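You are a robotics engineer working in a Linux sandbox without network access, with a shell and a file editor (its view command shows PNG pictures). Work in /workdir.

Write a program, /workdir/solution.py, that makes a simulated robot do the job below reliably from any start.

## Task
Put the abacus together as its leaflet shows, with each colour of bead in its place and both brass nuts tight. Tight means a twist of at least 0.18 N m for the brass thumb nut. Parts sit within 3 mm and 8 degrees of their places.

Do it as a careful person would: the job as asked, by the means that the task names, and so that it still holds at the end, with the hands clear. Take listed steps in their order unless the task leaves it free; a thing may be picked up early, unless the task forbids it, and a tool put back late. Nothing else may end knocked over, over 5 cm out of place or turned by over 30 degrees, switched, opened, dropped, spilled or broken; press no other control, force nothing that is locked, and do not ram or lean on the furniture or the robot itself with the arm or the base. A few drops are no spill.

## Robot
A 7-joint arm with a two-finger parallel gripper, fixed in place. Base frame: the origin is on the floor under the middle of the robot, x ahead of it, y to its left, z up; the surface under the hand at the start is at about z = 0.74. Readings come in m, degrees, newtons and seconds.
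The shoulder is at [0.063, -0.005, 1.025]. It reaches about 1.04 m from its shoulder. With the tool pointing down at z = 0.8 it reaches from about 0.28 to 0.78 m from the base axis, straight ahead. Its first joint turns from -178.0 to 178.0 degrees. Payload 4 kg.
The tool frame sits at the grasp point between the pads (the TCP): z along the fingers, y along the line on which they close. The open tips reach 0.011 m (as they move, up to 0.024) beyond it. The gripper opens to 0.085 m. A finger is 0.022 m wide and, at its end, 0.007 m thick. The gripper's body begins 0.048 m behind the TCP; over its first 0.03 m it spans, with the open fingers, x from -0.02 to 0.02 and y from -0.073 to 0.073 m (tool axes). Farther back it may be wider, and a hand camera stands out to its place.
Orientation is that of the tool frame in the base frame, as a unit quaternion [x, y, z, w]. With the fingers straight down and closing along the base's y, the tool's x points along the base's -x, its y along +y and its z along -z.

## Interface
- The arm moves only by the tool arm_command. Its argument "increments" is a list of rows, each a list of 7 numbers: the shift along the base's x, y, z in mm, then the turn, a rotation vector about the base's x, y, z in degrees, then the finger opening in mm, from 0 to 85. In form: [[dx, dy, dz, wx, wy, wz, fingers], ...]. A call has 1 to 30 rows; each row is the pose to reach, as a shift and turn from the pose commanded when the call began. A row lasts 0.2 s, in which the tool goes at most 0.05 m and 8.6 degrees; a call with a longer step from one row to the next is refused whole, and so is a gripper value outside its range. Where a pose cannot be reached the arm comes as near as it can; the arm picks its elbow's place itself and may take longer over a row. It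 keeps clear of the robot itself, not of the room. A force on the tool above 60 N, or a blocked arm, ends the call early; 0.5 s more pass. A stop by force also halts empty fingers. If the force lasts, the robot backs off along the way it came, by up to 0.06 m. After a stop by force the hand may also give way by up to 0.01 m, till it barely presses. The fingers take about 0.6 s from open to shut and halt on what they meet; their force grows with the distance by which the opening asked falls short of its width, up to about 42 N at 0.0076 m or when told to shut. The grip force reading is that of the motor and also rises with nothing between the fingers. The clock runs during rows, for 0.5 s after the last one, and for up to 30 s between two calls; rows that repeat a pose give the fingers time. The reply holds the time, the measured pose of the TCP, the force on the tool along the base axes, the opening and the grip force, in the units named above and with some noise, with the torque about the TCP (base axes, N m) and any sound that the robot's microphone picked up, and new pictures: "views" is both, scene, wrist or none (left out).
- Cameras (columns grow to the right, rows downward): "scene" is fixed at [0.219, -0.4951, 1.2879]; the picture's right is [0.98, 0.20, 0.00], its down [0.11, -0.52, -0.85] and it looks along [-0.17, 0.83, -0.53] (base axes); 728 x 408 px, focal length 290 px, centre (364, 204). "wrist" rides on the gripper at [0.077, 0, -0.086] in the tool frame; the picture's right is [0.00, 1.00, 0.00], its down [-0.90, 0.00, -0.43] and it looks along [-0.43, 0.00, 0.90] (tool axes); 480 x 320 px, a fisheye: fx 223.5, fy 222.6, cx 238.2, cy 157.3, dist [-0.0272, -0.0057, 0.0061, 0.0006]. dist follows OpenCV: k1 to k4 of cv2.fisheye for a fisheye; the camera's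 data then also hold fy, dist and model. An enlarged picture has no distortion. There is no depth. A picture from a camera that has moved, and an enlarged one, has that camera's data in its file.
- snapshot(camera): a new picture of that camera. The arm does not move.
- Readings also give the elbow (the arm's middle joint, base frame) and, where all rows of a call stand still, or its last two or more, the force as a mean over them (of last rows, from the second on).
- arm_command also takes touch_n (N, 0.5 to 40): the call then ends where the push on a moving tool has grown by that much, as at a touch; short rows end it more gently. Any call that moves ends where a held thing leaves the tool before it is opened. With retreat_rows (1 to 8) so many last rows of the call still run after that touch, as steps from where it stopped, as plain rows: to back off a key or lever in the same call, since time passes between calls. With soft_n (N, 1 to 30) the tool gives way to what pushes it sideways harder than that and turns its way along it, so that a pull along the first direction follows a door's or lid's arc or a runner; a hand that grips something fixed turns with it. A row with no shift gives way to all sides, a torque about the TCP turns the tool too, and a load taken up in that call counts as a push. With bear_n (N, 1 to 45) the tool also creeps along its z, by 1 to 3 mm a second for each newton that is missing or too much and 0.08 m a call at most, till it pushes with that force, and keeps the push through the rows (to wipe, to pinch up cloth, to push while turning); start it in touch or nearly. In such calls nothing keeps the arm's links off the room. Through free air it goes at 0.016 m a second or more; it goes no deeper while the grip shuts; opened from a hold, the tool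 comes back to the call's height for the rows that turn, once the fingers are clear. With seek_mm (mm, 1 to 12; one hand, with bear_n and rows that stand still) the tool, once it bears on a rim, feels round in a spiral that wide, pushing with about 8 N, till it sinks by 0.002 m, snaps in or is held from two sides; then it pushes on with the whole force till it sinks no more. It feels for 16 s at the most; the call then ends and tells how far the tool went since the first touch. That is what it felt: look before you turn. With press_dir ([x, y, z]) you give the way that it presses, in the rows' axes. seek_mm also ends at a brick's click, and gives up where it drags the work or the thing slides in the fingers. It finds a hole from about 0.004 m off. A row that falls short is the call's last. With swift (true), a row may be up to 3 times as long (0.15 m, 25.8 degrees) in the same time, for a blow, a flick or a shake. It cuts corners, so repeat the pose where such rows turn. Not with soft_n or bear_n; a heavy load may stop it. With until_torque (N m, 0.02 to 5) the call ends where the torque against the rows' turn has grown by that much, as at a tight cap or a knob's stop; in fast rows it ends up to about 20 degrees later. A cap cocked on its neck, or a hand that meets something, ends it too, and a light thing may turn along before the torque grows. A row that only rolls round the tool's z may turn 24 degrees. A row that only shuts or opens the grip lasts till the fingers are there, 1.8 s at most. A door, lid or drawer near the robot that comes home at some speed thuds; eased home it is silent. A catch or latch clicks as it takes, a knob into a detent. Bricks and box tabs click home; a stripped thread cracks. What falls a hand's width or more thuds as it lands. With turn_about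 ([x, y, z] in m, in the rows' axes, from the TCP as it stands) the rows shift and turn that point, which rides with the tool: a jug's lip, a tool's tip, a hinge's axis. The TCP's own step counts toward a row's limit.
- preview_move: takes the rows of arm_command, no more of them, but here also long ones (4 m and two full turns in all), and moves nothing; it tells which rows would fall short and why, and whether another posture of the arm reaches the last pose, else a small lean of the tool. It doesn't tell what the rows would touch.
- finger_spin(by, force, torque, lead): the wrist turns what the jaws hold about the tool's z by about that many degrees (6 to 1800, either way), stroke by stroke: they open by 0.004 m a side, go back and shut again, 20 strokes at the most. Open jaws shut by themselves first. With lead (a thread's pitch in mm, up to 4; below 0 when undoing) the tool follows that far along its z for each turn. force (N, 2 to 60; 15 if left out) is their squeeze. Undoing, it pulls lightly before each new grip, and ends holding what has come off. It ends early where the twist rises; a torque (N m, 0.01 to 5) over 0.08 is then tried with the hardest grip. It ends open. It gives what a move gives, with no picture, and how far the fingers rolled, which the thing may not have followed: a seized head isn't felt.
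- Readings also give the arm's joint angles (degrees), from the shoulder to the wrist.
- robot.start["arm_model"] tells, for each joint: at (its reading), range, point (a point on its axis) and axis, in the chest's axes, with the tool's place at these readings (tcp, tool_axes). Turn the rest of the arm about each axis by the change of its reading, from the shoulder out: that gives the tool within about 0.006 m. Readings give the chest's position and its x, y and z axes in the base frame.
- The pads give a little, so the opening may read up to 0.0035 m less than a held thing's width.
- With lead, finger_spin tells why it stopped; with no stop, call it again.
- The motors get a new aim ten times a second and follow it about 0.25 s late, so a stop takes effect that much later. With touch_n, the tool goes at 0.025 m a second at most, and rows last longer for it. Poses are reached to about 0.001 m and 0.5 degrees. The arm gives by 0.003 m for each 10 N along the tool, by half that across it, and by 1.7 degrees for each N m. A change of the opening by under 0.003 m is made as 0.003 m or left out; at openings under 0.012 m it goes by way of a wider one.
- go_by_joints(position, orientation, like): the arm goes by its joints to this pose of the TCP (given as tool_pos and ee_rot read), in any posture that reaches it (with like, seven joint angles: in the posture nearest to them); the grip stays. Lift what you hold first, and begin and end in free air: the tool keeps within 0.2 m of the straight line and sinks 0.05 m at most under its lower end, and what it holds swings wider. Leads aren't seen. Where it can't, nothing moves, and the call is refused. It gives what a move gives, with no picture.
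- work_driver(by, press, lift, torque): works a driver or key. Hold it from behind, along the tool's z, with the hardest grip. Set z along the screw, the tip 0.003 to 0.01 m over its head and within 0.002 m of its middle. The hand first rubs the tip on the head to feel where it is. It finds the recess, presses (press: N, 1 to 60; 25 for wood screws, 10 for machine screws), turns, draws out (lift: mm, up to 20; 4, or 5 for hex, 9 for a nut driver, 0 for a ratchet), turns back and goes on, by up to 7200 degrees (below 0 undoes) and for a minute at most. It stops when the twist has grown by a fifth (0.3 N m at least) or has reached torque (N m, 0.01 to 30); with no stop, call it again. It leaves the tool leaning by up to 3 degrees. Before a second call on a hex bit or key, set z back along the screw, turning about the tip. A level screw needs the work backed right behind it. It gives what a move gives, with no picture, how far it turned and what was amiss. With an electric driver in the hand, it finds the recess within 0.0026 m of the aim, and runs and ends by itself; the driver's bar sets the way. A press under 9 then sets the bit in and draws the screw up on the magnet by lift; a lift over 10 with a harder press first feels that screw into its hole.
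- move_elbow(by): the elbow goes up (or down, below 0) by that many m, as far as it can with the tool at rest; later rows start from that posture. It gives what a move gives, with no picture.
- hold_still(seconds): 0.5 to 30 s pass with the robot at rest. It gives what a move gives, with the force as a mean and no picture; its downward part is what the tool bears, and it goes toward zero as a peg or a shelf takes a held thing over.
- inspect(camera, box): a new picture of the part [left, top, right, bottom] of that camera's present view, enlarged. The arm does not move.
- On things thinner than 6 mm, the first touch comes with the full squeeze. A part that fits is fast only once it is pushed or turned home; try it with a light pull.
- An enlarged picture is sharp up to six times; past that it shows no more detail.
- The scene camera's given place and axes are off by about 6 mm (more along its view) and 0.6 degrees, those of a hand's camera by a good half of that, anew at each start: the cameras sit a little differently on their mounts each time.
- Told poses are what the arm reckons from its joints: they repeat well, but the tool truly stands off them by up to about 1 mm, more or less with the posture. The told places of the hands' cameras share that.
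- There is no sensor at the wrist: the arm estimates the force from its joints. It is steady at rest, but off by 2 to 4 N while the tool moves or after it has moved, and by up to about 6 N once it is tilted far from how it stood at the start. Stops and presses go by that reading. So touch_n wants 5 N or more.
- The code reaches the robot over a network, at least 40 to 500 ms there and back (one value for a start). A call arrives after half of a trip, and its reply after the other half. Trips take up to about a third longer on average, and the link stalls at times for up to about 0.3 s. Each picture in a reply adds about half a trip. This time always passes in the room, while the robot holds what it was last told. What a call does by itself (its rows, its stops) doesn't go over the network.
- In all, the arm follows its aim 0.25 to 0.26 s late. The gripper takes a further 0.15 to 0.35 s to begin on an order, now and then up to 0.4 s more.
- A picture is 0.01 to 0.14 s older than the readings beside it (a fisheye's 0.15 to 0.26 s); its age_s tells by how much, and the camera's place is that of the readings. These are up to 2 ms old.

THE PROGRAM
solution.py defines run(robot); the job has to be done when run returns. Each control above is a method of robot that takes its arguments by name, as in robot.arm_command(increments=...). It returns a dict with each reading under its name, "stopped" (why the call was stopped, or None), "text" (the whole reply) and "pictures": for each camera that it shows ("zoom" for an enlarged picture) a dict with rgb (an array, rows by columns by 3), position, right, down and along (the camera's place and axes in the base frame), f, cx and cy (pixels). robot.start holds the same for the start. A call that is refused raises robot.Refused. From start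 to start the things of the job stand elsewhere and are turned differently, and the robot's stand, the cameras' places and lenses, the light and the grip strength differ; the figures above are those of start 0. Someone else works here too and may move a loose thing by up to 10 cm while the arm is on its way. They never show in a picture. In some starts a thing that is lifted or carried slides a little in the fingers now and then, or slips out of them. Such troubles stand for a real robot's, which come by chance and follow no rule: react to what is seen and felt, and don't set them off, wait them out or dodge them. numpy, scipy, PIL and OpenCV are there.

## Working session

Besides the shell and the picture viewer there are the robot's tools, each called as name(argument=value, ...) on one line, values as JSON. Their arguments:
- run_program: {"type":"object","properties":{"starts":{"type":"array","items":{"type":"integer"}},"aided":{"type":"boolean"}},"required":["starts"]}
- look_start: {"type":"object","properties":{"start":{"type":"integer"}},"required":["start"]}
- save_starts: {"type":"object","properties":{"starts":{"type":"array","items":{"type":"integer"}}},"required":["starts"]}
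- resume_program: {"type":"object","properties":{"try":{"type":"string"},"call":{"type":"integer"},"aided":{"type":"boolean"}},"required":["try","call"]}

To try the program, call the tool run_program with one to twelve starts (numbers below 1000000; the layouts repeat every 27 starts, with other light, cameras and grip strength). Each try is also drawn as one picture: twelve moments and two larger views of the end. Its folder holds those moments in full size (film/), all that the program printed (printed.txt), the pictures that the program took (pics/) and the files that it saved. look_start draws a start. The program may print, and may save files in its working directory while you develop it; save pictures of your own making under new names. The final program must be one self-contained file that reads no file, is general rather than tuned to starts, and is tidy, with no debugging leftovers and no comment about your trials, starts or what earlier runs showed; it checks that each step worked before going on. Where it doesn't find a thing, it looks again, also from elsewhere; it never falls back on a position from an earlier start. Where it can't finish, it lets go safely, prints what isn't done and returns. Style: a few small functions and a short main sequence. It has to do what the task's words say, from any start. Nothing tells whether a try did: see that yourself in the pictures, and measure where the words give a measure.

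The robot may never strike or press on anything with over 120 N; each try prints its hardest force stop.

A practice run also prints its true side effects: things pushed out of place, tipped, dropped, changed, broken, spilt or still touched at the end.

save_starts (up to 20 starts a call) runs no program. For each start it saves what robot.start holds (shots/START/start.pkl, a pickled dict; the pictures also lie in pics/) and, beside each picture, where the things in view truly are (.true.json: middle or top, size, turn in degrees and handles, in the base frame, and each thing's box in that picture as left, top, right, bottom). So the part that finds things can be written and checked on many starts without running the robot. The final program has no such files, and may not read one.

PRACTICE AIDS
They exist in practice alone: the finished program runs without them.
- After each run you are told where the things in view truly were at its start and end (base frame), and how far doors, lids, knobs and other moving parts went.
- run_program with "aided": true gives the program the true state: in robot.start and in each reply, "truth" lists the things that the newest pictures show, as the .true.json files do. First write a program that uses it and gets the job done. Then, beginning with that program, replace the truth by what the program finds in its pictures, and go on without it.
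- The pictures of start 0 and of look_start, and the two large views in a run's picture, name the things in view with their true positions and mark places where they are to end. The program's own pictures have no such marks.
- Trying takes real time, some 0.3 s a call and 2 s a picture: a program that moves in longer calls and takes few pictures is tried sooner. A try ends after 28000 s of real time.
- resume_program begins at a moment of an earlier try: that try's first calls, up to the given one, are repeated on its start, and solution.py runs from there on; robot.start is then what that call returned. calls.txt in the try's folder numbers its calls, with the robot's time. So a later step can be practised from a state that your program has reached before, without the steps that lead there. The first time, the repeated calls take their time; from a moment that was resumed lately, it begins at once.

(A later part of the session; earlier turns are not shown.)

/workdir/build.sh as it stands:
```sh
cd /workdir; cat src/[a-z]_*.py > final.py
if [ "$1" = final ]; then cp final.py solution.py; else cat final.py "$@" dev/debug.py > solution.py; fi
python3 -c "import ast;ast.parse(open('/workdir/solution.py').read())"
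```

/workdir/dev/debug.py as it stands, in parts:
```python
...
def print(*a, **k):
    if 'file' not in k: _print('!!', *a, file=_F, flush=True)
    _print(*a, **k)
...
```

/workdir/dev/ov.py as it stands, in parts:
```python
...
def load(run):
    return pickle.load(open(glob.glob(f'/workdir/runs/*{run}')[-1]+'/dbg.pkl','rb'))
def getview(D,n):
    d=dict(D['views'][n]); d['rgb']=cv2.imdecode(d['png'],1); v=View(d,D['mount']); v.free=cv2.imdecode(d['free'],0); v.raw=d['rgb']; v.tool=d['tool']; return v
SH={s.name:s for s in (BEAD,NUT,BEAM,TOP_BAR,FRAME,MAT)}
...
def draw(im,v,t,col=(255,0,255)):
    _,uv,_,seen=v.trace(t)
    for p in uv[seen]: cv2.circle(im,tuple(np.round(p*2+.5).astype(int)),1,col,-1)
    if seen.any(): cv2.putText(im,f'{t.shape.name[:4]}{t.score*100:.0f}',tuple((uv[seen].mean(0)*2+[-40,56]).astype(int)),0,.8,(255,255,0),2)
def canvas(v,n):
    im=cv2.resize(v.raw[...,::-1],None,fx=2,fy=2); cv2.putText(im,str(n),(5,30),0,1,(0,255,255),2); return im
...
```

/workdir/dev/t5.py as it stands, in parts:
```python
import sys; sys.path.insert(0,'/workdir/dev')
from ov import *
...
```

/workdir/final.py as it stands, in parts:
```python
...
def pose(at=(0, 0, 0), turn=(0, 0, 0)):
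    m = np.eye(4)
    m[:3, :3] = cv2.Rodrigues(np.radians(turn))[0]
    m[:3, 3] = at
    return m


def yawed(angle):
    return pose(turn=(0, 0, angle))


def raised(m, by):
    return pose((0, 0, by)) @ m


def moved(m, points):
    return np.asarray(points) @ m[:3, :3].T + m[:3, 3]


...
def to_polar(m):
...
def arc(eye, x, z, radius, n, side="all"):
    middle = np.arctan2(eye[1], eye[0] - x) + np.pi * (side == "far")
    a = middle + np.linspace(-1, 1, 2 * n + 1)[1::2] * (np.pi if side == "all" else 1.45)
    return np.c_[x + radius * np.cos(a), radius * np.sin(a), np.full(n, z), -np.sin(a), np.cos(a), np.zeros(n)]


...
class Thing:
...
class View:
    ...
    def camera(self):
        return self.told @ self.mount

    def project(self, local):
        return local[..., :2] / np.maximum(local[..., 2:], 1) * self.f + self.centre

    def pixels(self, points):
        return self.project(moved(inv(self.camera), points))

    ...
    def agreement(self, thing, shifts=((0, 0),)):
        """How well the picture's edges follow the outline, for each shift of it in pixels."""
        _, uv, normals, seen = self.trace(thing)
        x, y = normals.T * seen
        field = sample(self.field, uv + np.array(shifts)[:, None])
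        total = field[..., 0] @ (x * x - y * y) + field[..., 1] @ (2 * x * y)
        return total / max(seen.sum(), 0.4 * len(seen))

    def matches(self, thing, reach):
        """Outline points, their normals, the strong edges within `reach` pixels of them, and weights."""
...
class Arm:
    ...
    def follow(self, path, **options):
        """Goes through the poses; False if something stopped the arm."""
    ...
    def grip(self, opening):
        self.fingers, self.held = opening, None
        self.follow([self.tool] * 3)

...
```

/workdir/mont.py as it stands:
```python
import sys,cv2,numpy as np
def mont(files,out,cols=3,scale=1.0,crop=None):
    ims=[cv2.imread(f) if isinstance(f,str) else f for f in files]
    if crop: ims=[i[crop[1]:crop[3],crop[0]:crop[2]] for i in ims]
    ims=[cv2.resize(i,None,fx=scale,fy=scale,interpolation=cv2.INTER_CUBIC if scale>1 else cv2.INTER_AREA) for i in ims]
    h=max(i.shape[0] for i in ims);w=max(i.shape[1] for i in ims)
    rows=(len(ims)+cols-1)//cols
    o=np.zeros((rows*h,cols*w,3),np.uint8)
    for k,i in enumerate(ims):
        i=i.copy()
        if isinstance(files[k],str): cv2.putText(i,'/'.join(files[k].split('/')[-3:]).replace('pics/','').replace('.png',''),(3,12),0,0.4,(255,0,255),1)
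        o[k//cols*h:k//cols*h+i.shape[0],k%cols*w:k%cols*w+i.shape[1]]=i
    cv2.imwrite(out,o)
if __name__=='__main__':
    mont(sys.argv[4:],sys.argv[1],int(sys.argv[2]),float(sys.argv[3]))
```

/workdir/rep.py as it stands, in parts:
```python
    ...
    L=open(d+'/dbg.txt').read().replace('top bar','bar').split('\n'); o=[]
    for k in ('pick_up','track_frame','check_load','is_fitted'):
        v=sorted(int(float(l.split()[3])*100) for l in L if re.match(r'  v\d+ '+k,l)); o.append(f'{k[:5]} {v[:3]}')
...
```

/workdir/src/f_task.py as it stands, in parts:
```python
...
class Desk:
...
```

```bash
cd /workdir && ls shots/0 shots/0/* | head -20; python3 - <<'E'
import json,glob
f=glob.glob('/workdir/shots/0/**/*.true.json',recursive=True); print(f)
d=json.load(open(f[0])); print(str(d)[:1500])
E
ls runs/013_start26; cat runs/013_start26/printed.txt | head -50
```

```text
shots/0/start.pkl

shots/0:
pics
start.pkl

shots/0/pics:
000_scene.json
000_scene.png
000_scene.true.json
000_wrist.json
000_wrist.png
000_wrist.true.json
['/workdir/shots/0/pics/000_wrist.true.json', '/workdir/shots/0/pics/000_scene.true.json']
{'time_s': 0.0, 'things': [{'name': 'abacus frame', 'centre': [0.514, 0.322, 0.854], 'size': [0.25, 0.085, 0.21], 'yaw': -45.0, 'tilt': 0, 'foot_top_z': [0.749, 0.958], 'box': [223, 98, 351, 247]}, {'name': 'brown bead', 'centre': [0.289, 0.384, 0.759], 'size': [0.042, 0.042, 0.02], 'yaw': 99.0, 'tilt': 0, 'foot_top_z': [0.749, 0.769], 'box': [300, 37, 323, 60]}, {'name': 'yellow bead', 'centre': [0.619, -0.063, 0.759], 'size': [0.042, 0.042, 0.02], 'yaw': -48.0, 'tilt': 0, 'foot_top_z': [0.749, 0.769], 'box': [115, 182, 130, 197]}, {'name': 'brown bead', 'centre': [0.525, 0.111, 0.759], 'size': [0.042, 0.042, 0.02], 'yaw': 64.0, 'tilt': 0, 'foot_top_z': [0.749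, 0.769], 'box': [170, 148, 189, 166]}, {'name': 'brown bead', 'centre': [0.351, 0.423, 0.759], 'size': [0.042, 0.042, 0.02], 'yaw': -131.0, 'tilt': 0, 'foot_top_z': [0.749, 0.769], 'box': [317, 69, 339, 91]}, {'name': 'yellow bead', 'centre': [0.312, 0.502, 0.759], 'size': [0.042, 0.042, 0.02], 'yaw': 87.0, 'tilt': 0, 'foot_top_z': [0.749, 0.769], 'box': [351, 56, 372, 79]}, {'name': 'brown bead', 'centre': [0.377, 0.18, 0.759], 'size': [0.042, 0.042, 0.02], 'yaw': 121.0, 'tilt': 0, 'foot_top_z': [0.749, 0.769], 'box': [196, 78, 218, 100]}, {'name': 'brown bead', 'centre': [0.3, 0.252, 0.759], 'size': [0.042, 0.042, 0.02], 'yaw': -35.0, 'tilt': 0, 'foot_top_z': [0.749, 0.769], 'box': [233, 40, 255, 60]}, {'name': 'yellow bead', 'centre': [0.507, 0.045, 0.759], 'size': [0.042, 0.042, 0.02], 'yaw': 18.0, 'tilt': 0, 'foot
calls.txt
dbg.pkl
dbg.txt
film
film.png
pics
printed.txt
solution.py
Trying again: the bead has moved.
Trying again: the bead is not in the fingers.
Trying again: the fingers missed the nut.
The abacus is together and both nuts are tight.
```

```bash
cd /workdir && export OMP_NUM_THREADS=1 && python3 dev/ov.py 013_start26 3 1.0 126 128 129 131 135 138
```

```text
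(no output)
```

View /workdir/tmp/a.png

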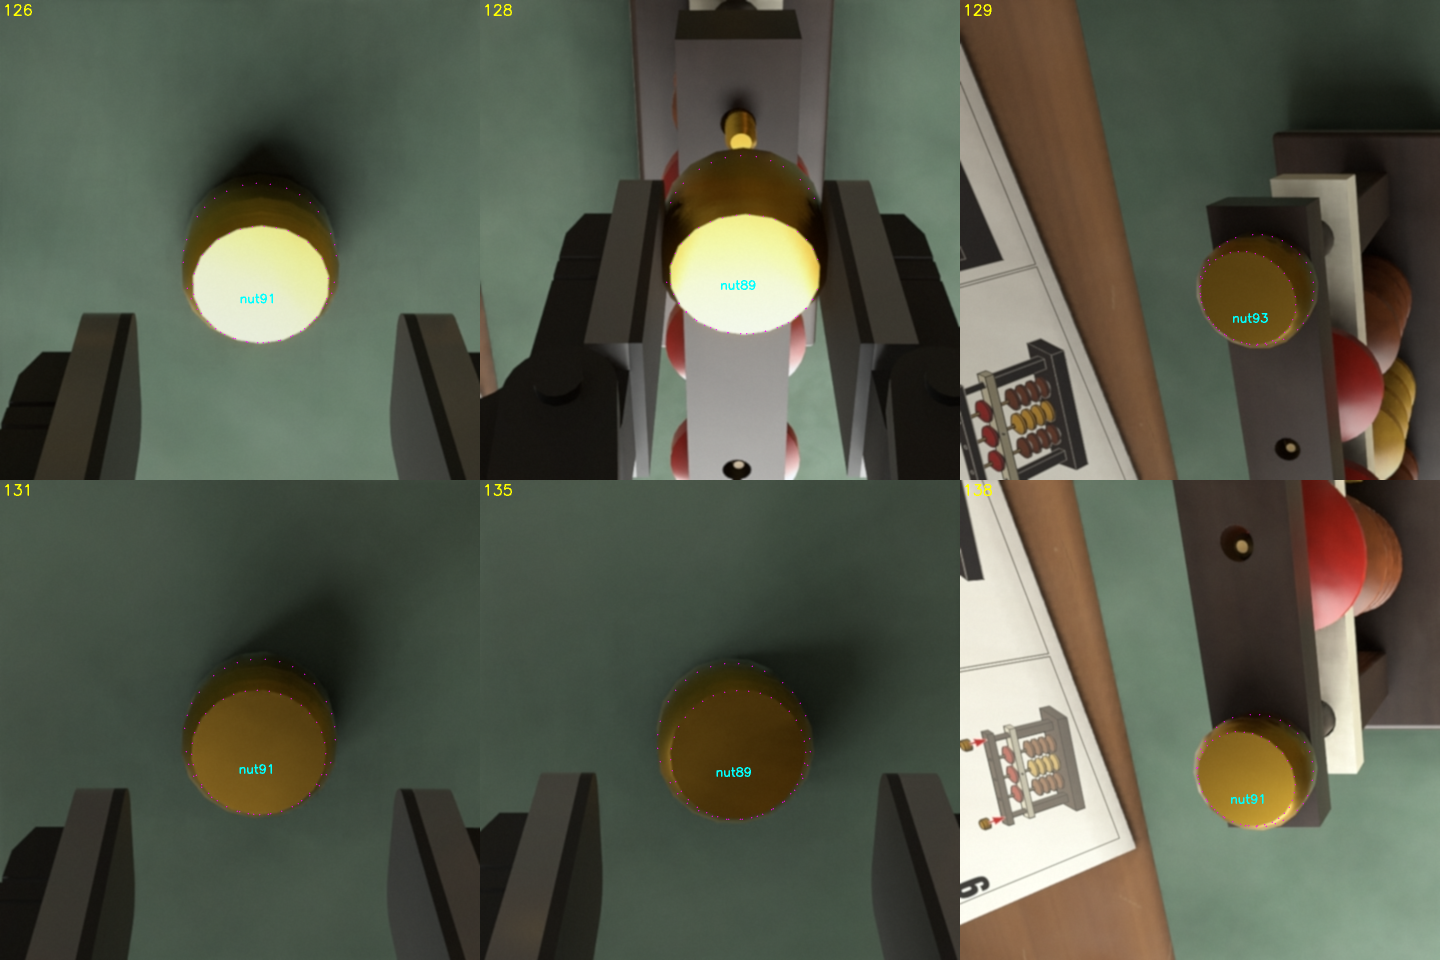

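```bash
cd /workdir && export OMP_NUM_THREADS=1 && cat > dev/geo2.py <<'E'
import sys; sys.path.insert(0,'/workdir/dev')
from ov import *
Ds=[load(r) for r in sys.argv[1:]]
def barrel2(eye, profile, n):
    z, radius = np.transpose(profile)
    level = np.cross(eye, (0, 0, 1)) / np.hypot(eye[0], eye[1])
    across = level, np.cross(eye, level) / norm(eye)
    a = np.linspace(0, 2 * np.pi, n, endpoint=False)
    normals = np.c_[np.cos(a), np.sin(a)] @ across + np.multiply(eye, radius.max() / norm(eye) ** 2)
    outward = norm(normals[:, :2], axis=1, keepdims=True)
    corner = (outward * radius + normals[:, 2:] * z).argmax(1)
    return np.c_[normals[:, :2] / outward * radius[corner, None], z[corner], np.cross(normals, eye) / norm(eye)]
def refit(name,fun,p0):
    items=[]
    for D in Ds:
        for m in D['meas']:
            if m[2]!=name or m[6]<.8: continue
            zrest=756.5 if m[1] in('pick_up','spot') else 748.5+212 if m[1]=='is_fitted' else None
            if zrest is None or abs(m[5][2,3]-zrest)>8 or m[0]>137: continue
            v=getview(D,m[0])
            if m[1]=='spot' and v.f<420: continue
            P=m[5].copy(); top=moved(P,(0,0,8)); ray=top-v.camera[:3,3]; items.append([v,(top+ray*(zrest+8-top[2])/ray[2])[:2],m[1],zrest])
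    p=np.array(p0,float); print(name,len(items),[i[2] for i in items].count('pick_up'))
    for it in range(4):
        sh=replace(SH[name],outline=lambda e:fun(e,p))
        ms=[v.matches(Thing(sh,pose((*xy,z))),[6,4,3,2][it] if w!='spot' else 2) for v,xy,w,z in items]
        def res(x):
            o=[(x[:len(p)]-p0)*2]
            for i,((v,xy,_,z),(pts,n,e,w)) in enumerate(zip(items,ms)):
                M=inv(v.camera)@pose((*x[len(p)+2*i:][:2],z)); r=((v.project(moved(M,fun(inv(M)[:3,3],x)[:,:3]))-e)*n).sum(1)/.6
                o.append(w*np.sign(r)*np.sqrt(np.log1p(r*r)))
            return np.concatenate(o)
        x=least_squares(res,np.r_[p,np.ravel([i[1] for i in items])],max_nfev=8).x; p=x[:len(p)]
        for i,t in enumerate(items): t[1]=x[len(p)+2*i:][:2]
        print(p.round(2).tolist())
    sh=replace(SH[name],outline=lambda e:fun(e,p)); ims=[]
    for v,xy,w,z in items:
        if w!='spot':
            t=Thing(sh,pose((*xy,z))); t.score=v.agreement(t)[0]; im=canvas(v,0); draw(im,v,t); c=(v.pixels(t.pose[:3,3])*2).astype(int)
            im=cv2.copyMakeBorder(im,200,200,200,200,0)[c[1]:c[1]+400,c[0]:c[0]+400]; ims.append(im)
    mont(ims,'/workdir/tmp/a.png',5,.8)
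refit('nut',lambda e,p:np.vstack([barrel2(e,[(-8,p[0]),(-4,p[1]),(0,p[2]),(4,p[3]),(p[5],p[4])],48),arc(e,0,p[5],p[4],40)]),[12,12.8,13,12.6,11,8])
E
python3 dev/geo2.py 012_start0 013_start1 013_start7 013_start12 013_start26
python3 - <<'E'
import json,glob,numpy as np
for s in range(27):
    T={}
    for f in glob.glob(f'/workdir/shots/{s}/pics/*.true.json'):
        for t in json.load(open(f))['things']: T[tuple(t['centre'])]=t
    R=lambda k:round(float(np.hypot(k[0]-.06,k[1]))*1000)
    print(s,'nut',[(R(k),round(k[2]*1000),v['tilt']) for k,v in T.items() if 'nut' in v['name']],'bar',[(R(k),v['tilt']) for k,v in T.items() if 'bar' in v['name'] or 'beam' in v['name']],'bead',[(R(k),round(k[2]*1000),v['tilt']) for k,v in T.items() if 'bead' in v['name'] and (R(k)>780 or v['tilt']>3)])
E
```

```text
nut 70 10
[11.95, 12.45, 12.8, 12.73, 10.87, 8.95]
[12.02, 12.46, 12.75, 12.79, 10.86, 8.98]
[12.01, 12.45, 12.74, 12.81, 10.86, 9.02]
[11.99, 12.37, 12.72, 12.81, 10.85, 9.09]
0 nut [] bar [] bead [(795, 750, 0)]
1 nut [] bar [] bead []
2 nut [] bar [] bead [(567, 754, 37)]
3 nut [] bar [] bead []
4 nut [] bar [] bead [(801, 759, 0)]
5 nut [] bar [] bead []
6 nut [] bar [] bead [(570, 754, 34)]
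7 nut [] bar [] bead []
8 nut [] bar [] bead [(797, 759, 0)]
9 nut [] bar [] bead [(817, 759, 0)]
10 nut [] bar [] bead []
11 nut [] bar [] bead [(782, 759, 0)]
12 nut [] bar [] bead [(404, 754, 35), (844, 759, 0)]
13 nut [] bar [] bead [(817, 759, 0)]
14 nut [] bar [] bead [(815, 759, 0)]
15 nut [] bar [] bead [(634, 753, 33)]
16 nut [] bar [] bead [(789, 753, 33)]
17 nut [] bar [] bead [(622, 751, 7), (786, 759, 0)]
18 nut [] bar [] bead [(791, 759, 0)]
19 nut [] bar [] bead [(600, 753, 33)]
20 nut [] bar [] bead [(861, 753, 27)]
21 nut [] bar [] bead []
22 nut [] bar [] bead [(351, 753, 34)]
23 nut [] bar [] bead []
24 nut [] bar [] bead [(813, 750, 3)]
25 nut [] bar [] bead []
26 nut [] bar [(484, 0)] bead [(758, 752, 12), (332, 753, 33), (873, 750, 0)]
```

View /workdir/tmp/a.png

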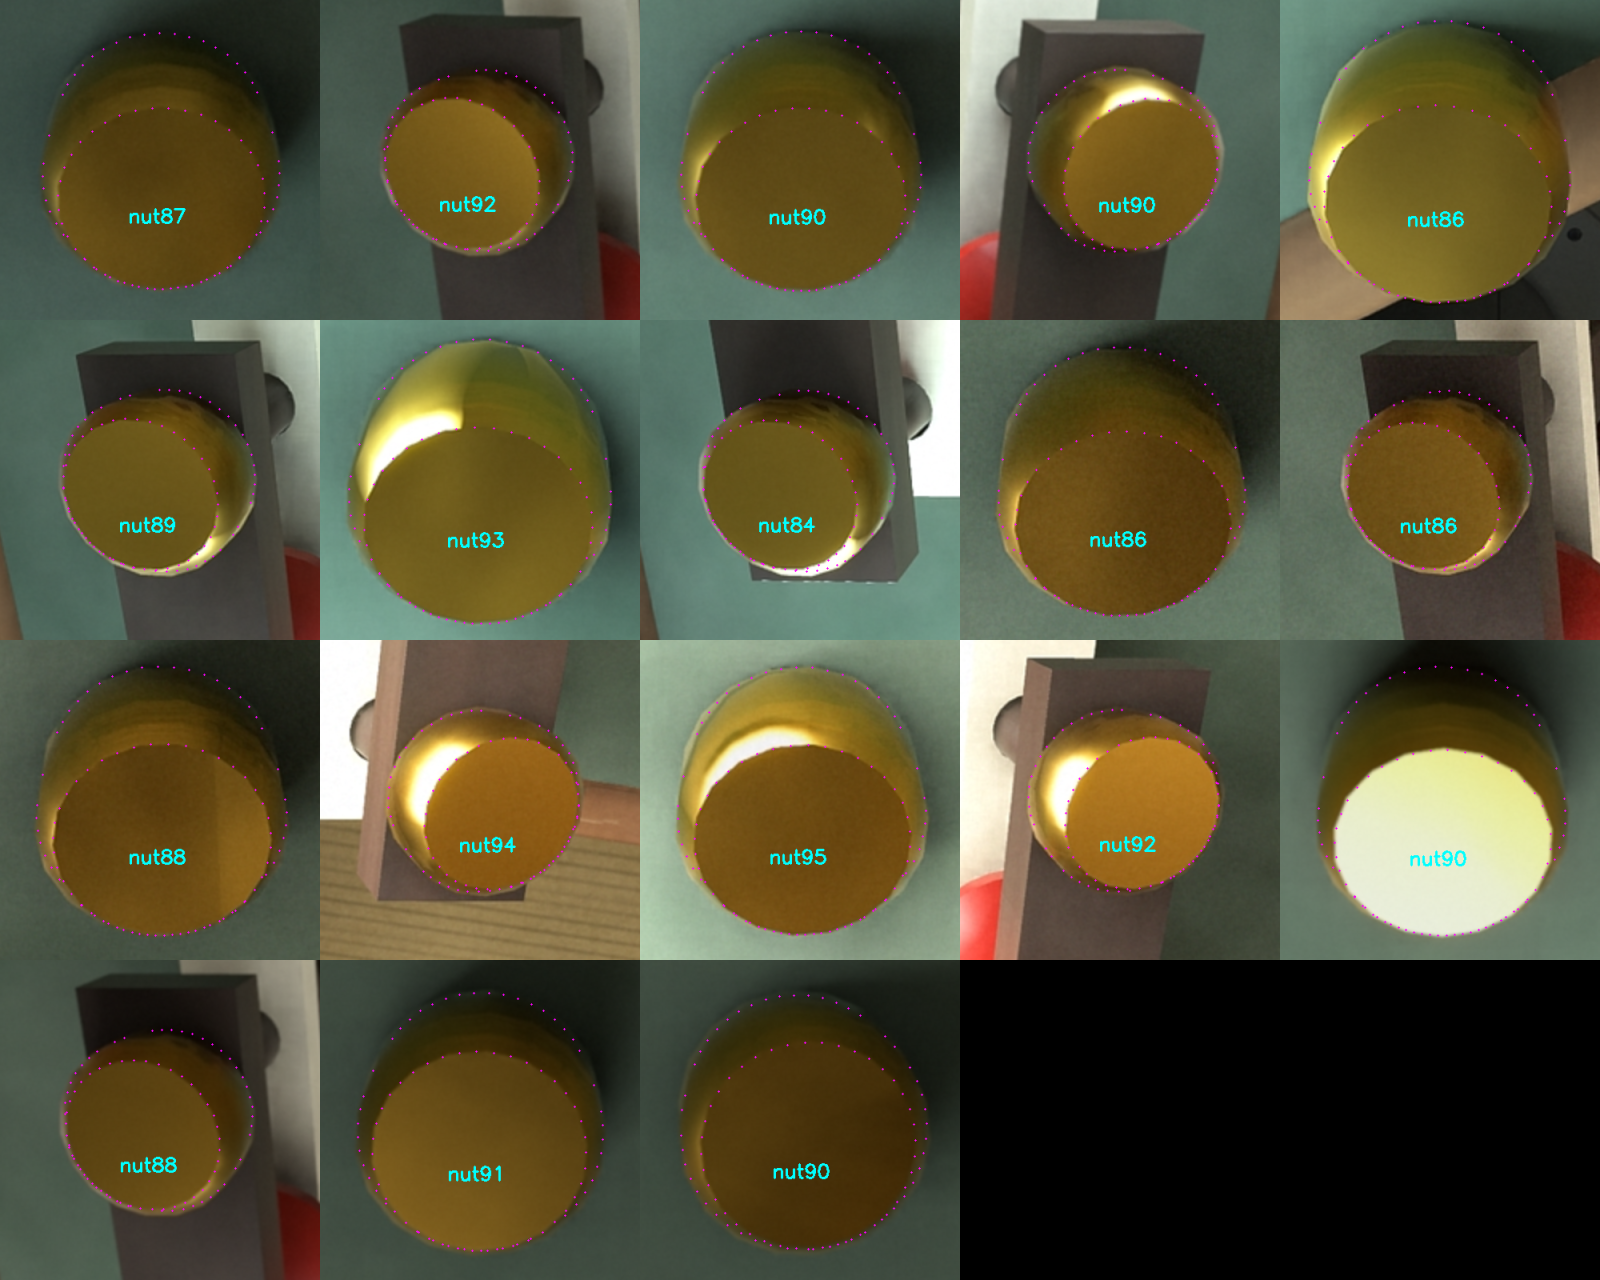

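```bash
cd /workdir && python3 - <<'E'
import json,glob,numpy as np,collections
N=collections.Counter()
for s in range(27):
    T={}
    for f in glob.glob(f'/workdir/shots/{s}/pics/*.true.json'):
        for t in json.load(open(f))['things']: T[tuple(t['centre'])]=t
    for v in T.values(): N[(v['name'],tuple(v['size']))]+=1
    R=lambda k:round(float(np.hypot(k[0]-.06,k[1]))*1000)
    print(s,[(v['name'][:9],R(k),[round(z*1000) for z in v['foot_top_z']],v['tilt']) for k,v in T.items() if 'bead' not in v['name'] and max(v['size'])<.24])
print(N)
E
grep -rl "thumb" --include=*.json --include=*.txt . | head
```

```text
0 []
1 []
2 []
3 []
4 []
5 []
6 []
7 []
8 []
9 []
10 []
11 []
12 []
13 []
14 []
15 []
16 []
17 []
18 []
19 []
20 []
21 []
22 []
23 []
24 []
25 []
26 [('white bea', 484, [749, 765], 0)]
Counter({('brown bead', (0.042, 0.042, 0.02)): 215, ('yellow bead', (0.042, 0.042, 0.02)): 108, ('red bead', (0.042, 0.042, 0.02)): 81, ('abacus frame', (0.25, 0.085, 0.21)): 27, ('white beam', (0.232, 0.024, 0.016)): 1})
```

```bash
cd /workdir && python3 rep.py 012 013 | cut -c1-250; sed -n 428,435p runs/013_start1/dbg.txt | cut -c1-260;  sed -n 470,476p runs/013_start7/dbg.txt | cut -c1-260
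```

```text
012_start0 stock 19 pick_ [86, 89, 95] track [53, 66, 69] check [78, 82, 84] is_fi [67, 67, 68] room [13.5, 17.1] pitch [10, 20] real 1594
   nut in[0.4, -0.3, -18.5, -0.12, -0.77] touch986.2 z987.5/840 z984.3/880 z982.3/579T end[-3.2, 0.8, -0.1]
   nut in[0.7, 0.3, -18.8, -0.0, -1.23] touch986.3 z983.8/990 z981.3/900 z980.6/333T end[0.5, -0.2, 0.0]
013_start1 stock 19 pick_ [88, 89, 95] track [82, 82, 83] check [75, 84, 87] is_fi [61, 65, 67] room [14.0, 14.0] pitch [10, 20] real 2572
   nut in[-0.2, -0.3, -23.0, -0.41, -0.04] z985.2/840 z983.0/890 z981.1/628 z981.0/578 z980.4/358 z980.2/512 end[-0.6, -0.1, -2.1]
   nut in[1.0, 0.1, -23.1, 0.14, -0.67] touch988.4 z987.1/810 z984.4/900 z983.2/622 it turns too hard, or the strokes slip, at about  z983.4/790 z983.6/721 z983.4/384T end[0.9, -0.4, -2.1]
013_start7 stock 19 pick_ [66, 73, 79] track [80, 81, 82] check [77, 78, 84] is_fi [12, 12, 15] room [8.2, 8.6] pitch [10, 10] real 1656
   slide beam  0 140 v87 0.94 [-0.0, -0.3, -2.4, -0.49, -0.4, 0.05]
   slide nut  98 212 v134 0.86 [-0.7, 0.4, -0.8, -1.77, -3.39, -0.15]
   slide nut  98 212 v148 0.77 [1.2, 0.6, 0.5, 0.05, 15.55, -0.0]
   nut in[-0.5, 0.1, -21.8, -0.19, 0.06] z985.8/850 z984.5/890 z984.0/425T end[-0.6, 0.3, -1.2]
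   nut in[-0.7, 0.4, -19.7, -1.77, -3.39] touch989.8 z987.0/120 the grip shut on nothing ['heard: thud', 'fingers z987.0/0 the jaws are shut, and hold nothing ['fingers rol z987.0/0 the jaws are shut, and hold nothing ['fingers rol z987.0/0 the jaws 
013_start9 stock 19 pick_ [95, 96, 96] track [82, 83, 83] check [47, 83, 85] is_fi [65, 66, 67] room [9.1, 11.5] pitch [10, 20, 20] real 781.
   slide bead brown -50 62 v34 0.47 [5.1, 3.5, -1.6, 0.99, -31.55, 0.26]

013_start12 stock 20 pick_ [87, 91, 93] track [76, 79, 80] check [66, 79, 79] is_fi [63, 65, 66] room [5.8, 6.1] pitch [10, 20, 30] real 1468
   slide bead brown 50 102 v81 0.90 [-0.0, 0.1, -2.1, -0.1, 0.23, -0.0]
   slide bar  0 196 v114 0.79 [-1.1, 0.3, 2.0, 0.73, -0.33, -0.01]
   nut in[-0.0, 0.4, -19.9, 0.44, -0.73] touch985.5 z982.5/920 z980.4/900 z980.4/322T end[0.1, -0.3, 0.8]
   nut in[-1.1, 0.5, -21.4, 0.49, -0.25] z983.9/920 z981.9/900 z981.2/321T end[-0.2, 0.1, -1.4]
013_start20 stock 19 pick_ [93, 94, 97] track [82, 84, 85] check [83, 83, 86] is_fi [64, 65, 66] room [6.1, 15.1] pitch [10] real 400.

013_start26 stock 19 pick_ [5, 89, 91] track [79, 82, 83] check [49, 57, 80] is_fi [12, 23, 66] room [16.6, 17.3] pitch [10, 10, 20, 20, 30, 40] real 1457
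   slide bead brown -50 82 v55 0.58 [6.1, -2.0, 0.3, -1.4, -11.46, -0.25]
   slide bead brown -50 82 v56 0.49 [-8.9, 1.4, -0.3, 0.91, 10.23, -0.08]
   slide bead brown 50 82 v74 0.90 [0.5, 0.2, 2.7, -0.08, -0.38, -0.0]
   nut in[0.5, -0.1, -19.7, -0.24, -0.23] z983.6/820 z980.7/910 z980.8/424T end[0.2, -0.3, -1.6]
   nut end[-0.6, 4.4, 1.4] end[0.9, -2.7, 0.5] in[-0.3, -0.2, -21.2, -0.33, 8.72] touch987.4 z986.1/830 z994.4/681 the grip shut on nothing ['fingers rolled: 681.0' z994.4/0 the jaws are shut, and hold nothing ['fingers rol z994.4/0 the jaws are shut
    . 611/661 go<pick_up [ 11.4 412.8 808.8   0.1   0.2   3.6] err [-0.5 -0.1  0.1] 0.17 op 26.0 F [-0.1, 0.9, -3.1] q [38, 38, 40, 113, -36, 42, 39]
    . 615/664 go<travel<line_up [  17.5  555.2 1040.    -0.1    0.1  -62.5] err [-0.4 -0.2  0. ] 0.12 op 26.0 F [-1.1, 1.4, -2.0] q [43, 43, 60, 60, -36, 94, -39]
  v116 track_frame frame 0.82 d [-0.2  1.1  0. ] [0.0, 0.0, -0.05]
    . 617/666 go<line_up<screw_on [  16.9  620.2 1013.6    0.1   -0.2  -62. ] err [ 0.4  0.4 -0.3] 0.26 op 26.0 F [0.9, 2.8, -2.1] q [35, 52, 58, 43, -42, 99, -44]
  v117 check_load nut 0.88 d [-0.2 -0.3  0.4] [-0.41, -0.04, 0.0] inhand [ -0.2  -0.3 -23. ] [-0.41, -0.04, 0.0] onframe [-97.9  -0.3 242.1]
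    . 618/668 go<settle<line_up [ 16.9 620.2 993.6   0.2   0.3 -61.9] err [ 0.4 -0.1  0.1] 0.15 op 26.0 F [-0.5, 1.3, -2.4] q [35, 53, 57, 47, -42, 96, -42]
    . 620/674 go<screw_on [ 16.9 620.2 987.9   0.2   0.1 -61.9] err [-0.1  0.3  2.3] 0.16 op 26.0 F [1.1, 1.7, 0.6] q [36, 53, 57, 48, -42, 95, -42]
    . 681/820  [ 17.  619.9 985.2   0.4  -0.6 178.1]  op 39.1 F [-0.1, 0.3, -2.1] q [31, 49, 38, 48, -27, 89, -168] ## None ['fingers rolled: 840.0', 'strokes: 6']
  v134 check_load nut 0.86 d [-0.7  0.4 -0.8] [-1.77, -3.39, -0.15] inhand [ -0.7   0.4 -19.7] [-1.77, -3.39, -0.15] onframe [ 98.2  -0.9 240.1]
    . 1044/1251 go<settle<line_up [ 39.7 500.6 991.    1.6   3.4 -85.2] err [-0.5  0.   0.9] 0.34 op 26.1 F [0.9, -0.4, 0.2] q [39, 28, 2, 81, -5, 70, -81]
    . 1045/1253 go<settle<line_up [ 39.7 501.2 990.2   1.1   3.6 -84.7] err [0.  0.3 0.1] 0.40 op 26.1 F [1.6, 0.4, 0.0] q [38, 28, 2, 80, -5, 71, -80]
    . 1046/1255 go<settle<line_up [ 39.6 501.2 990.5   1.7   3.9 -84.9] err [ 0.5 -0.2  0.4] 0.43 op 26.1 F [1.2, -1.2, -0.8] q [38, 27, 2, 81, -5, 70, -80]
    . 1048/1257 go<settle<line_up [ 39.6 501.1 990.1   1.6   3.4 -84.9] err [0.1 0.  0. ] 0.16 op 26.1 F [2.3, -0.5, 1.0] q [38, 28, 2, 81, -5, 70, -80]
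    . 1050/1262 go<screw_on [ 39.6 500.6 989.8   1.5   3.4 -84.8] err [-0.2 -0.5  7.7] 0.16 op 26.1 F [1.7, -1.1, 0.6] q [39, 28, 2, 81, -5, 70, -81] ## stopped in row 5: the force on the tool changed by as much as was aske []
    . 1072/1286  [ 39.7 501.8 987.    1.2   3.3 -25.1]  op 0.0 F [1.7, -0.2, -0.3] q [45, 28, 12, 81, -10, 71, -16] ## the grip shut on nothing ['heard: thud', 'fingers rolled: 120.0', 'strokes: 2']
```

```bash
cd /workdir && grep -n -B6 -A1 "finger_spin" runs/013_start1/calls.txt | cut -c1-160 | head -14; cat > dev/exp_nut.py <<'E'

def run(robot):
    arm = Arm(robot); arm.fingers = 0; Desk(arm)
    last = {}
    n0 = Arm.note
    def note(self, r):
        last.update(r); return n0(self, r)
    Arm.note = note
    def show(tag): print(tag, f"t{last['clock']:.0f}", to_polar(arm.tool)[[2,5]].round(1), 'F', last['force'], 'T', last['wrist_torque'], 'op', round(arm.opening,1), str(last['stopped'])[:60], last.get('heard',''), last.get('fingers rolled',''))
    def roll(to, step, **o):
        by = to_polar(arm.tool)[5] - to
        arm.follow([arm.tool @ yawed(a) for a in np.linspace(0, by, int(abs(by)/step)+2)], **o)
    arm.follow([arm.tool]*3); show('rest')
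    arm.follow([arm.tool]*10, bear_n=7); show('bear')
    roll(150, 20, bear_n=7); show('back')
    roll(-150, 15, bear_n=7); show('fwd')
    def twist():
        arm.grip(37); show(' open')
        q = last['joint angles'][6]
        arm.follow([arm.tool @ yawed(a) for a in np.linspace(0, q, 12)]); show(' mid')
        arm.grip(0); show(' shut')
        arm.follow([arm.tool @ yawed(a) for a in np.arange(1, 31)*1.5], until_torque=0.26); show(' twist')
        arm.note(robot.hold_still(seconds=1)); show(' still')
        arm.grip(37); show(' open')
    twist()
    for i in range(3):
        arm.note(robot.finger_spin(by=1080, force=15, torque=0.08, lead=1.0)); show('spin')
        if i: twist()
    twist(); twist()
    arm.follow([raised(arm.tool, z) for z in (10, 25, 45)])
E
sh build.sh dev/exp_nut.py
```

```text
382-382 615.4 s arm_command
383-383 615.4 s inspect
384-384 617.0 s arm_command
385-385 617.0 s inspect
386-386 618.2 s arm_command
387-387 620.4 s arm_command
388:388 681.4 s finger_spin
389:389 754.5 s finger_spin
390:390 826.1 s finger_spin
391:391 892.6 s finger_spin
392:392 959.9 s finger_spin
393:393 1034.6 s finger_spin
394-394 1035.8 s arm_command
--
```

resume_program(try="013_start1", call=386)

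```text
start 1: the program ran to its end; ended at 755 s after 39 calls; force stops 1, the hardest at 60 N; side effects: none; picture: runs/014_start1/film.png
truly, at the start (base frame, m): abacus frame middle [0.585, 0.251, 0.854], turned -45.0 degrees; brown bead middle [0.371, 0.187, 0.759], turned 126.0 degrees; yellow bead middle [0.759, -0.079, 0.759], turned -129.0 degrees; brown bead middle [0.561, 0.027, 0.759], turned -49.0 degrees; brown bead middle [0.494, 0.169, 0.759], turned 149.0 degrees; yellow bead middle [0.328, 0.283, 0.759], turned 168.0 degrees; brown bead middle [0.666, 0.064, 0.759], turned -40.0 degrees; brown bead middle [0.367, 0.471, 0.759], turned 173.0 degrees; yellow bead middle [0.708, 0.262, 0.759], turned 43.0 degrees; brown bead middle [0.817, -0.045, 0.759], turned 84.0 degrees; brown bead middle [0.231, 0.432, 0.759], turned -3.0 degrees; yellow bead middle [0.637, 0.303, 0.759], turned 156.0 degrees; brown bead middle [0.597, 0.362, 0.759], turned -106.0 degrees; red bead middle [0.709, -0.121, 0.759], turned -107.0 degrees; red bead middle [0.204, 0.358, 0.759], turned 161.0 degrees; red bead middle [0.772, 0.064, 0.759], turned -67.0 degrees
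truly, at the end (base frame, m): abacus frame middle [0.583, 0.25, 0.854], turned -45.0 degrees; brown bead middle [0.548, 0.286, 0.81], turned 53.0 degrees; yellow bead middle [0.584, 0.251, 0.85], turned 165.0 degrees; brown bead middle [0.618, 0.215, 0.83], turned -99.0 degrees; brown bead middle [0.548, 0.286, 0.79], turned 87.0 degrees; yellow bead middle [0.584, 0.251, 0.83], turned 79.0 degrees; brown bead middle [0.618, 0.215, 0.81], turned -72.0 degrees; brown bead middle [0.548, 0.286, 0.83], turned 68.0 degrees; yellow bead middle [0.584, 0.251, 0.81], turned -17.0 degrees; brown bead middle [0.618, 0.215, 0.85], turned 19.0 degrees; brown bead middle [0.549, 0.286, 0.85], turned -128.0 degrees; yellow bead middle [0.583, 0.251, 0.79], turned 63.0 degrees; red bead middle [0.583, 0.25, 0.906], turned -134.0 degrees; red bead middle [0.548, 0.285, 0.906], turned 41.0 degrees; red bead middle [0.618, 0.215, 0.906], turned -114.0 degrees; white beam middle [0.583, 0.25, 0.888], turned 135.0 degrees
-0.6, 1.7, -0.9] T [-0.41, -0.28, -0.02] op 38.9 the twist at the wrist rose to the torque asked for  0.0
spin t676 [970.1 -64.5] F [-0.7, -0.7, -1.0] T [0.02, -0.18, -0.11] op 38.9 the twist at the wrist rose to the torque asked for  0.0
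 open t677 [970.1 -64.5] F [-0.8, -0.8, -1.0] T [0.03, -0.22, -0.11] op 38.9 None  0.0
 mid t680 [971.2 -16.2] F [4.2, -0.7, -1.3] T [-0.25, -0.49, -0.65] op 42.8 None  0.0
 shut t681 [971.2 -16.2] F [4.2, -0.7, -1.2] T [-0.29, -0.49, -0.64] op 42.4 None  0.0
 twist t688 [971.7 -60. ] F [4.6, -0.3, 0.0] T [-0.25, -0.35, -0.23] op 25.6 None  0.0
 still t689 [971.7 -60. ] F [4.6, -0.3, -0.2] T [-0.22, -0.35, -0.23] op 25.6 None  0.0
 open t691 [971.9 -59.9] F [-0.9, 0.9, -2.2] T [-0.16, -0.38, -0.21] op 36.7 None  0.0
spin t703 [972.1 -63.8] F [-0.3, -0.7, -1.7] T [0.0, -0.32, -0.18] op 38.4 the twist at the wrist rose to the torque asked for  1.0
 open t704 [972.  -63.8] F [-0.3, -0.8, -1.8] T [0.0, -0.31, -0.16] op 38.4 None  1.0
 mid t708 [973.3 -15.2] F [3.4, 0.5, -1.0] T [-0.27, -0.3, -0.45] op 39.6 None  1.0
 shut t709 [976.3 -14.8] F [-1.2, 3.3, 2.4] T [-0.07, -0.33, -0.21] op 25.6 None  1.0
 twist t718 [976.3 -59.5] F [-3.1, 2.8, 4.4] T [-0.62, -0.19, -0.07] op 25.6 None  1.0
 still t719 [976.3 -59.5] F [-3.0, 2.9, 4.4] T [-0.64, -0.19, -0.07] op 25.6 None  1.0
 open t721 [976.4 -59.5] F [-0.5, 2.5, -1.3] T [-0.56, -0.27, -0.1] op 36.7 None  1.0
 open t722 [976.3 -59.5] F [-0.5, 2.5, -1.3] T [-0.56, -0.24, -0.1] op 36.7 None  1.0
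 mid t726 [974.7 -14.5] F [1.7, 0.6, 2.1] T [-0.12, -0.04, -0.07] op 37.6 None  1.0
 shut t727 [976.5 -14.5] F [1.3, 3.9, 2.5] T [-0.42, -0.32, -0.12] op 25.6 None  1.0
 twist t734 [976.1 -59.5] F [0.0, -0.5, 2.9] T [0.03, 0.03, -0.11] op 25.6 None  1.0
 still t736 [976.1 -59.6] F [-0.1, -0.4, 2.9] T [0.01, 0.01, -0.14] op 25.6 None  1.0
 open t738 [976.2 -59.6] F [0.2, -1.0, -3.1] T [0.13, -0.02, -0.16] op 36.7 None  1.0
 open t739 [976.1 -59.6] F [0.3, -1.1, -3.2] T [0.13, -0.01, -0.16] op 36.7 None  1.0
 mid t742 [973.7 -14.5] F [1.9, -1.1, -1.1] T [-0.25, -0.57, -0.56] op 39.1 None  1.0
 shut t743 [976.4 -14.1] F [-1.5, 2.6, -1.4] T [-0.21, -0.36, -0.06] op 25.6 stopped in row 1: the force on the tool passed its limit at   1.0
 twist t750 [976.2 -58.7] F [-4.3, -0.3, -3.1] T [-0.28, -0.17, -0.15] op 25.6 None  1.0
 still t752 [976.2 -58.7] F [-4.4, -0.4, -3.0] T [-0.3, -0.13, -0.15] op 25.6 None  1.0
 open t753 [976.1 -58.9] F [-0.5, 0.2, -1.2] T [-0.07, -0.17, -0.18] op 36.7 None  1.0
```

```bash
cd /workdir && head -16 runs/014_start1/printed.txt | cut -c1-200; ls runs/014_start1/film
```

```text
rest t620 [993.9 -62. ] F [-0.4, 1.4, -2.5] T [-0.23, -0.23, -0.12] op 26.0 None  
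bear t622 [987.7 -61.9] F [0.2, 0.7, 6.7] T [-0.19, -0.12, -0.13] op 26.0 None  
back t628 [976.1 149.7] F [-3.3, 0.3, 6.6] T [-0.29, -0.13, -0.18] op 25.6 None  
fwd t637 [ 976.  -149.7] F [-0.8, 0.5, 6.7] T [-0.28, 0.11, -0.15] op 25.6 None  
 open t639 [ 976.  -149.7] F [0.6, 1.6, -1.9] T [-0.22, -0.07, -0.19] op 36.7 None  
 mid t642 [970.8 -21.9] F [4.4, 0.7, -2.1] T [-0.22, -0.19, -0.45] op 41.5 None  
 shut t643 [970.8 -22.1] F [4.4, -0.4, -3.4] T [-0.08, -0.2, -0.54] op 41.3 None  
 twist t650 [970.8 -65.1] F [3.9, -1.4, -1.9] T [-0.15, -0.05, 0.14] op 25.6 None  
 still t651 [970.8 -65.2] F [3.8, -1.3, -1.8] T [-0.14, -0.07, 0.14] op 25.6 None  
 open t653 [969.9 -66.5] F [-1.4, 0.7, -1.5] T [-0.12, -0.32, -0.08] op 36.7 None  
spin t664 [970.  -64.7] F [-0.6, 1.7, -0.9] T [-0.41, -0.28, -0.02] op 38.9 the twist at the wrist rose to the torque asked for  0.0
spin t676 [970.1 -64.5] F [-0.7, -0.7, -1.0] T [0.02, -0.18, -0.11] op 38.9 the twist at the wrist rose to the torque asked for  0.0
 open t677 [970.1 -64.5] F [-0.8, -0.8, -1.0] T [0.03, -0.22, -0.11] op 38.9 None  0.0
 mid t680 [971.2 -16.2] F [4.2, -0.7, -1.3] T [-0.25, -0.49, -0.65] op 42.8 None  0.0
 shut t681 [971.2 -16.2] F [4.2, -0.7, -1.2] T [-0.29, -0.49, -0.64] op 42.4 None  0.0
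 twist t688 [971.7 -60. ] F [4.6, -0.3, 0.0] T [-0.25, -0.35, -0.23] op 25.6 None  0.0
00_0s.png
01_29s.png
02_72s.png
03_111s.png
04_140s.png
05_175s.png
06_223s.png
07_280s.png
08_351s.png
09_489s.png
10_615s.png
11_755s.png
```

```bash
cd /workdir && export OMP_NUM_THREADS=1 && sed -e "s/else 748.5+212 if m\[1\]=='is_fitted' else None/else None/" -e "s/if m\[1\]=='spot' and v.f<420: continue/if m[1]=='spot': continue/" dev/geo2.py > dev/geo3.py && python3 dev/geo3.py 012_start0 013_start1 013_start7 013_start12 013_start26 | tail -2
sed -e "s/zrest=756.5 if m\[1\] in('pick_up','spot') else/zrest=/" dev/geo2.py > dev/geo4.py && python3 dev/geo4.py 012_start0 013_start1 013_start7 013_start12 013_start26 | tail -2
python3 - <<'E'
import sys; sys.path.insert(0,'/workdir/dev')
from ov import *
ims=[]
for r,ns in (('013_start7',(146,148,162)),('013_start1',(120,122,123))):
    D=load(r)
    for n in ns:
        v=getview(D,n); m=[m for m in D['meas'] if m[0]==n][0]; im=canvas(v,n); c=(v.pixels(m[5][:3,3])*2).astype(int)
        im=(255*(im/255)**.6).astype(np.uint8)
        ims.append(cv2.copyMakeBorder(im,260,260,260,260,0)[c[1]:c[1]+520,c[0]:c[0]+520])
mont(ims,'/workdir/tmp/a.png',3,.9)
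E
```

```text
[12.11, 12.55, 12.82, 12.96, 10.88, 8.62]
[12.12, 12.56, 12.83, 12.97, 10.88, 8.55]
[12.28, 12.99, 12.94, 12.89, 10.79, 8.75]
[12.24, 12.99, 12.94, 12.89, 10.78, 8.87]
```

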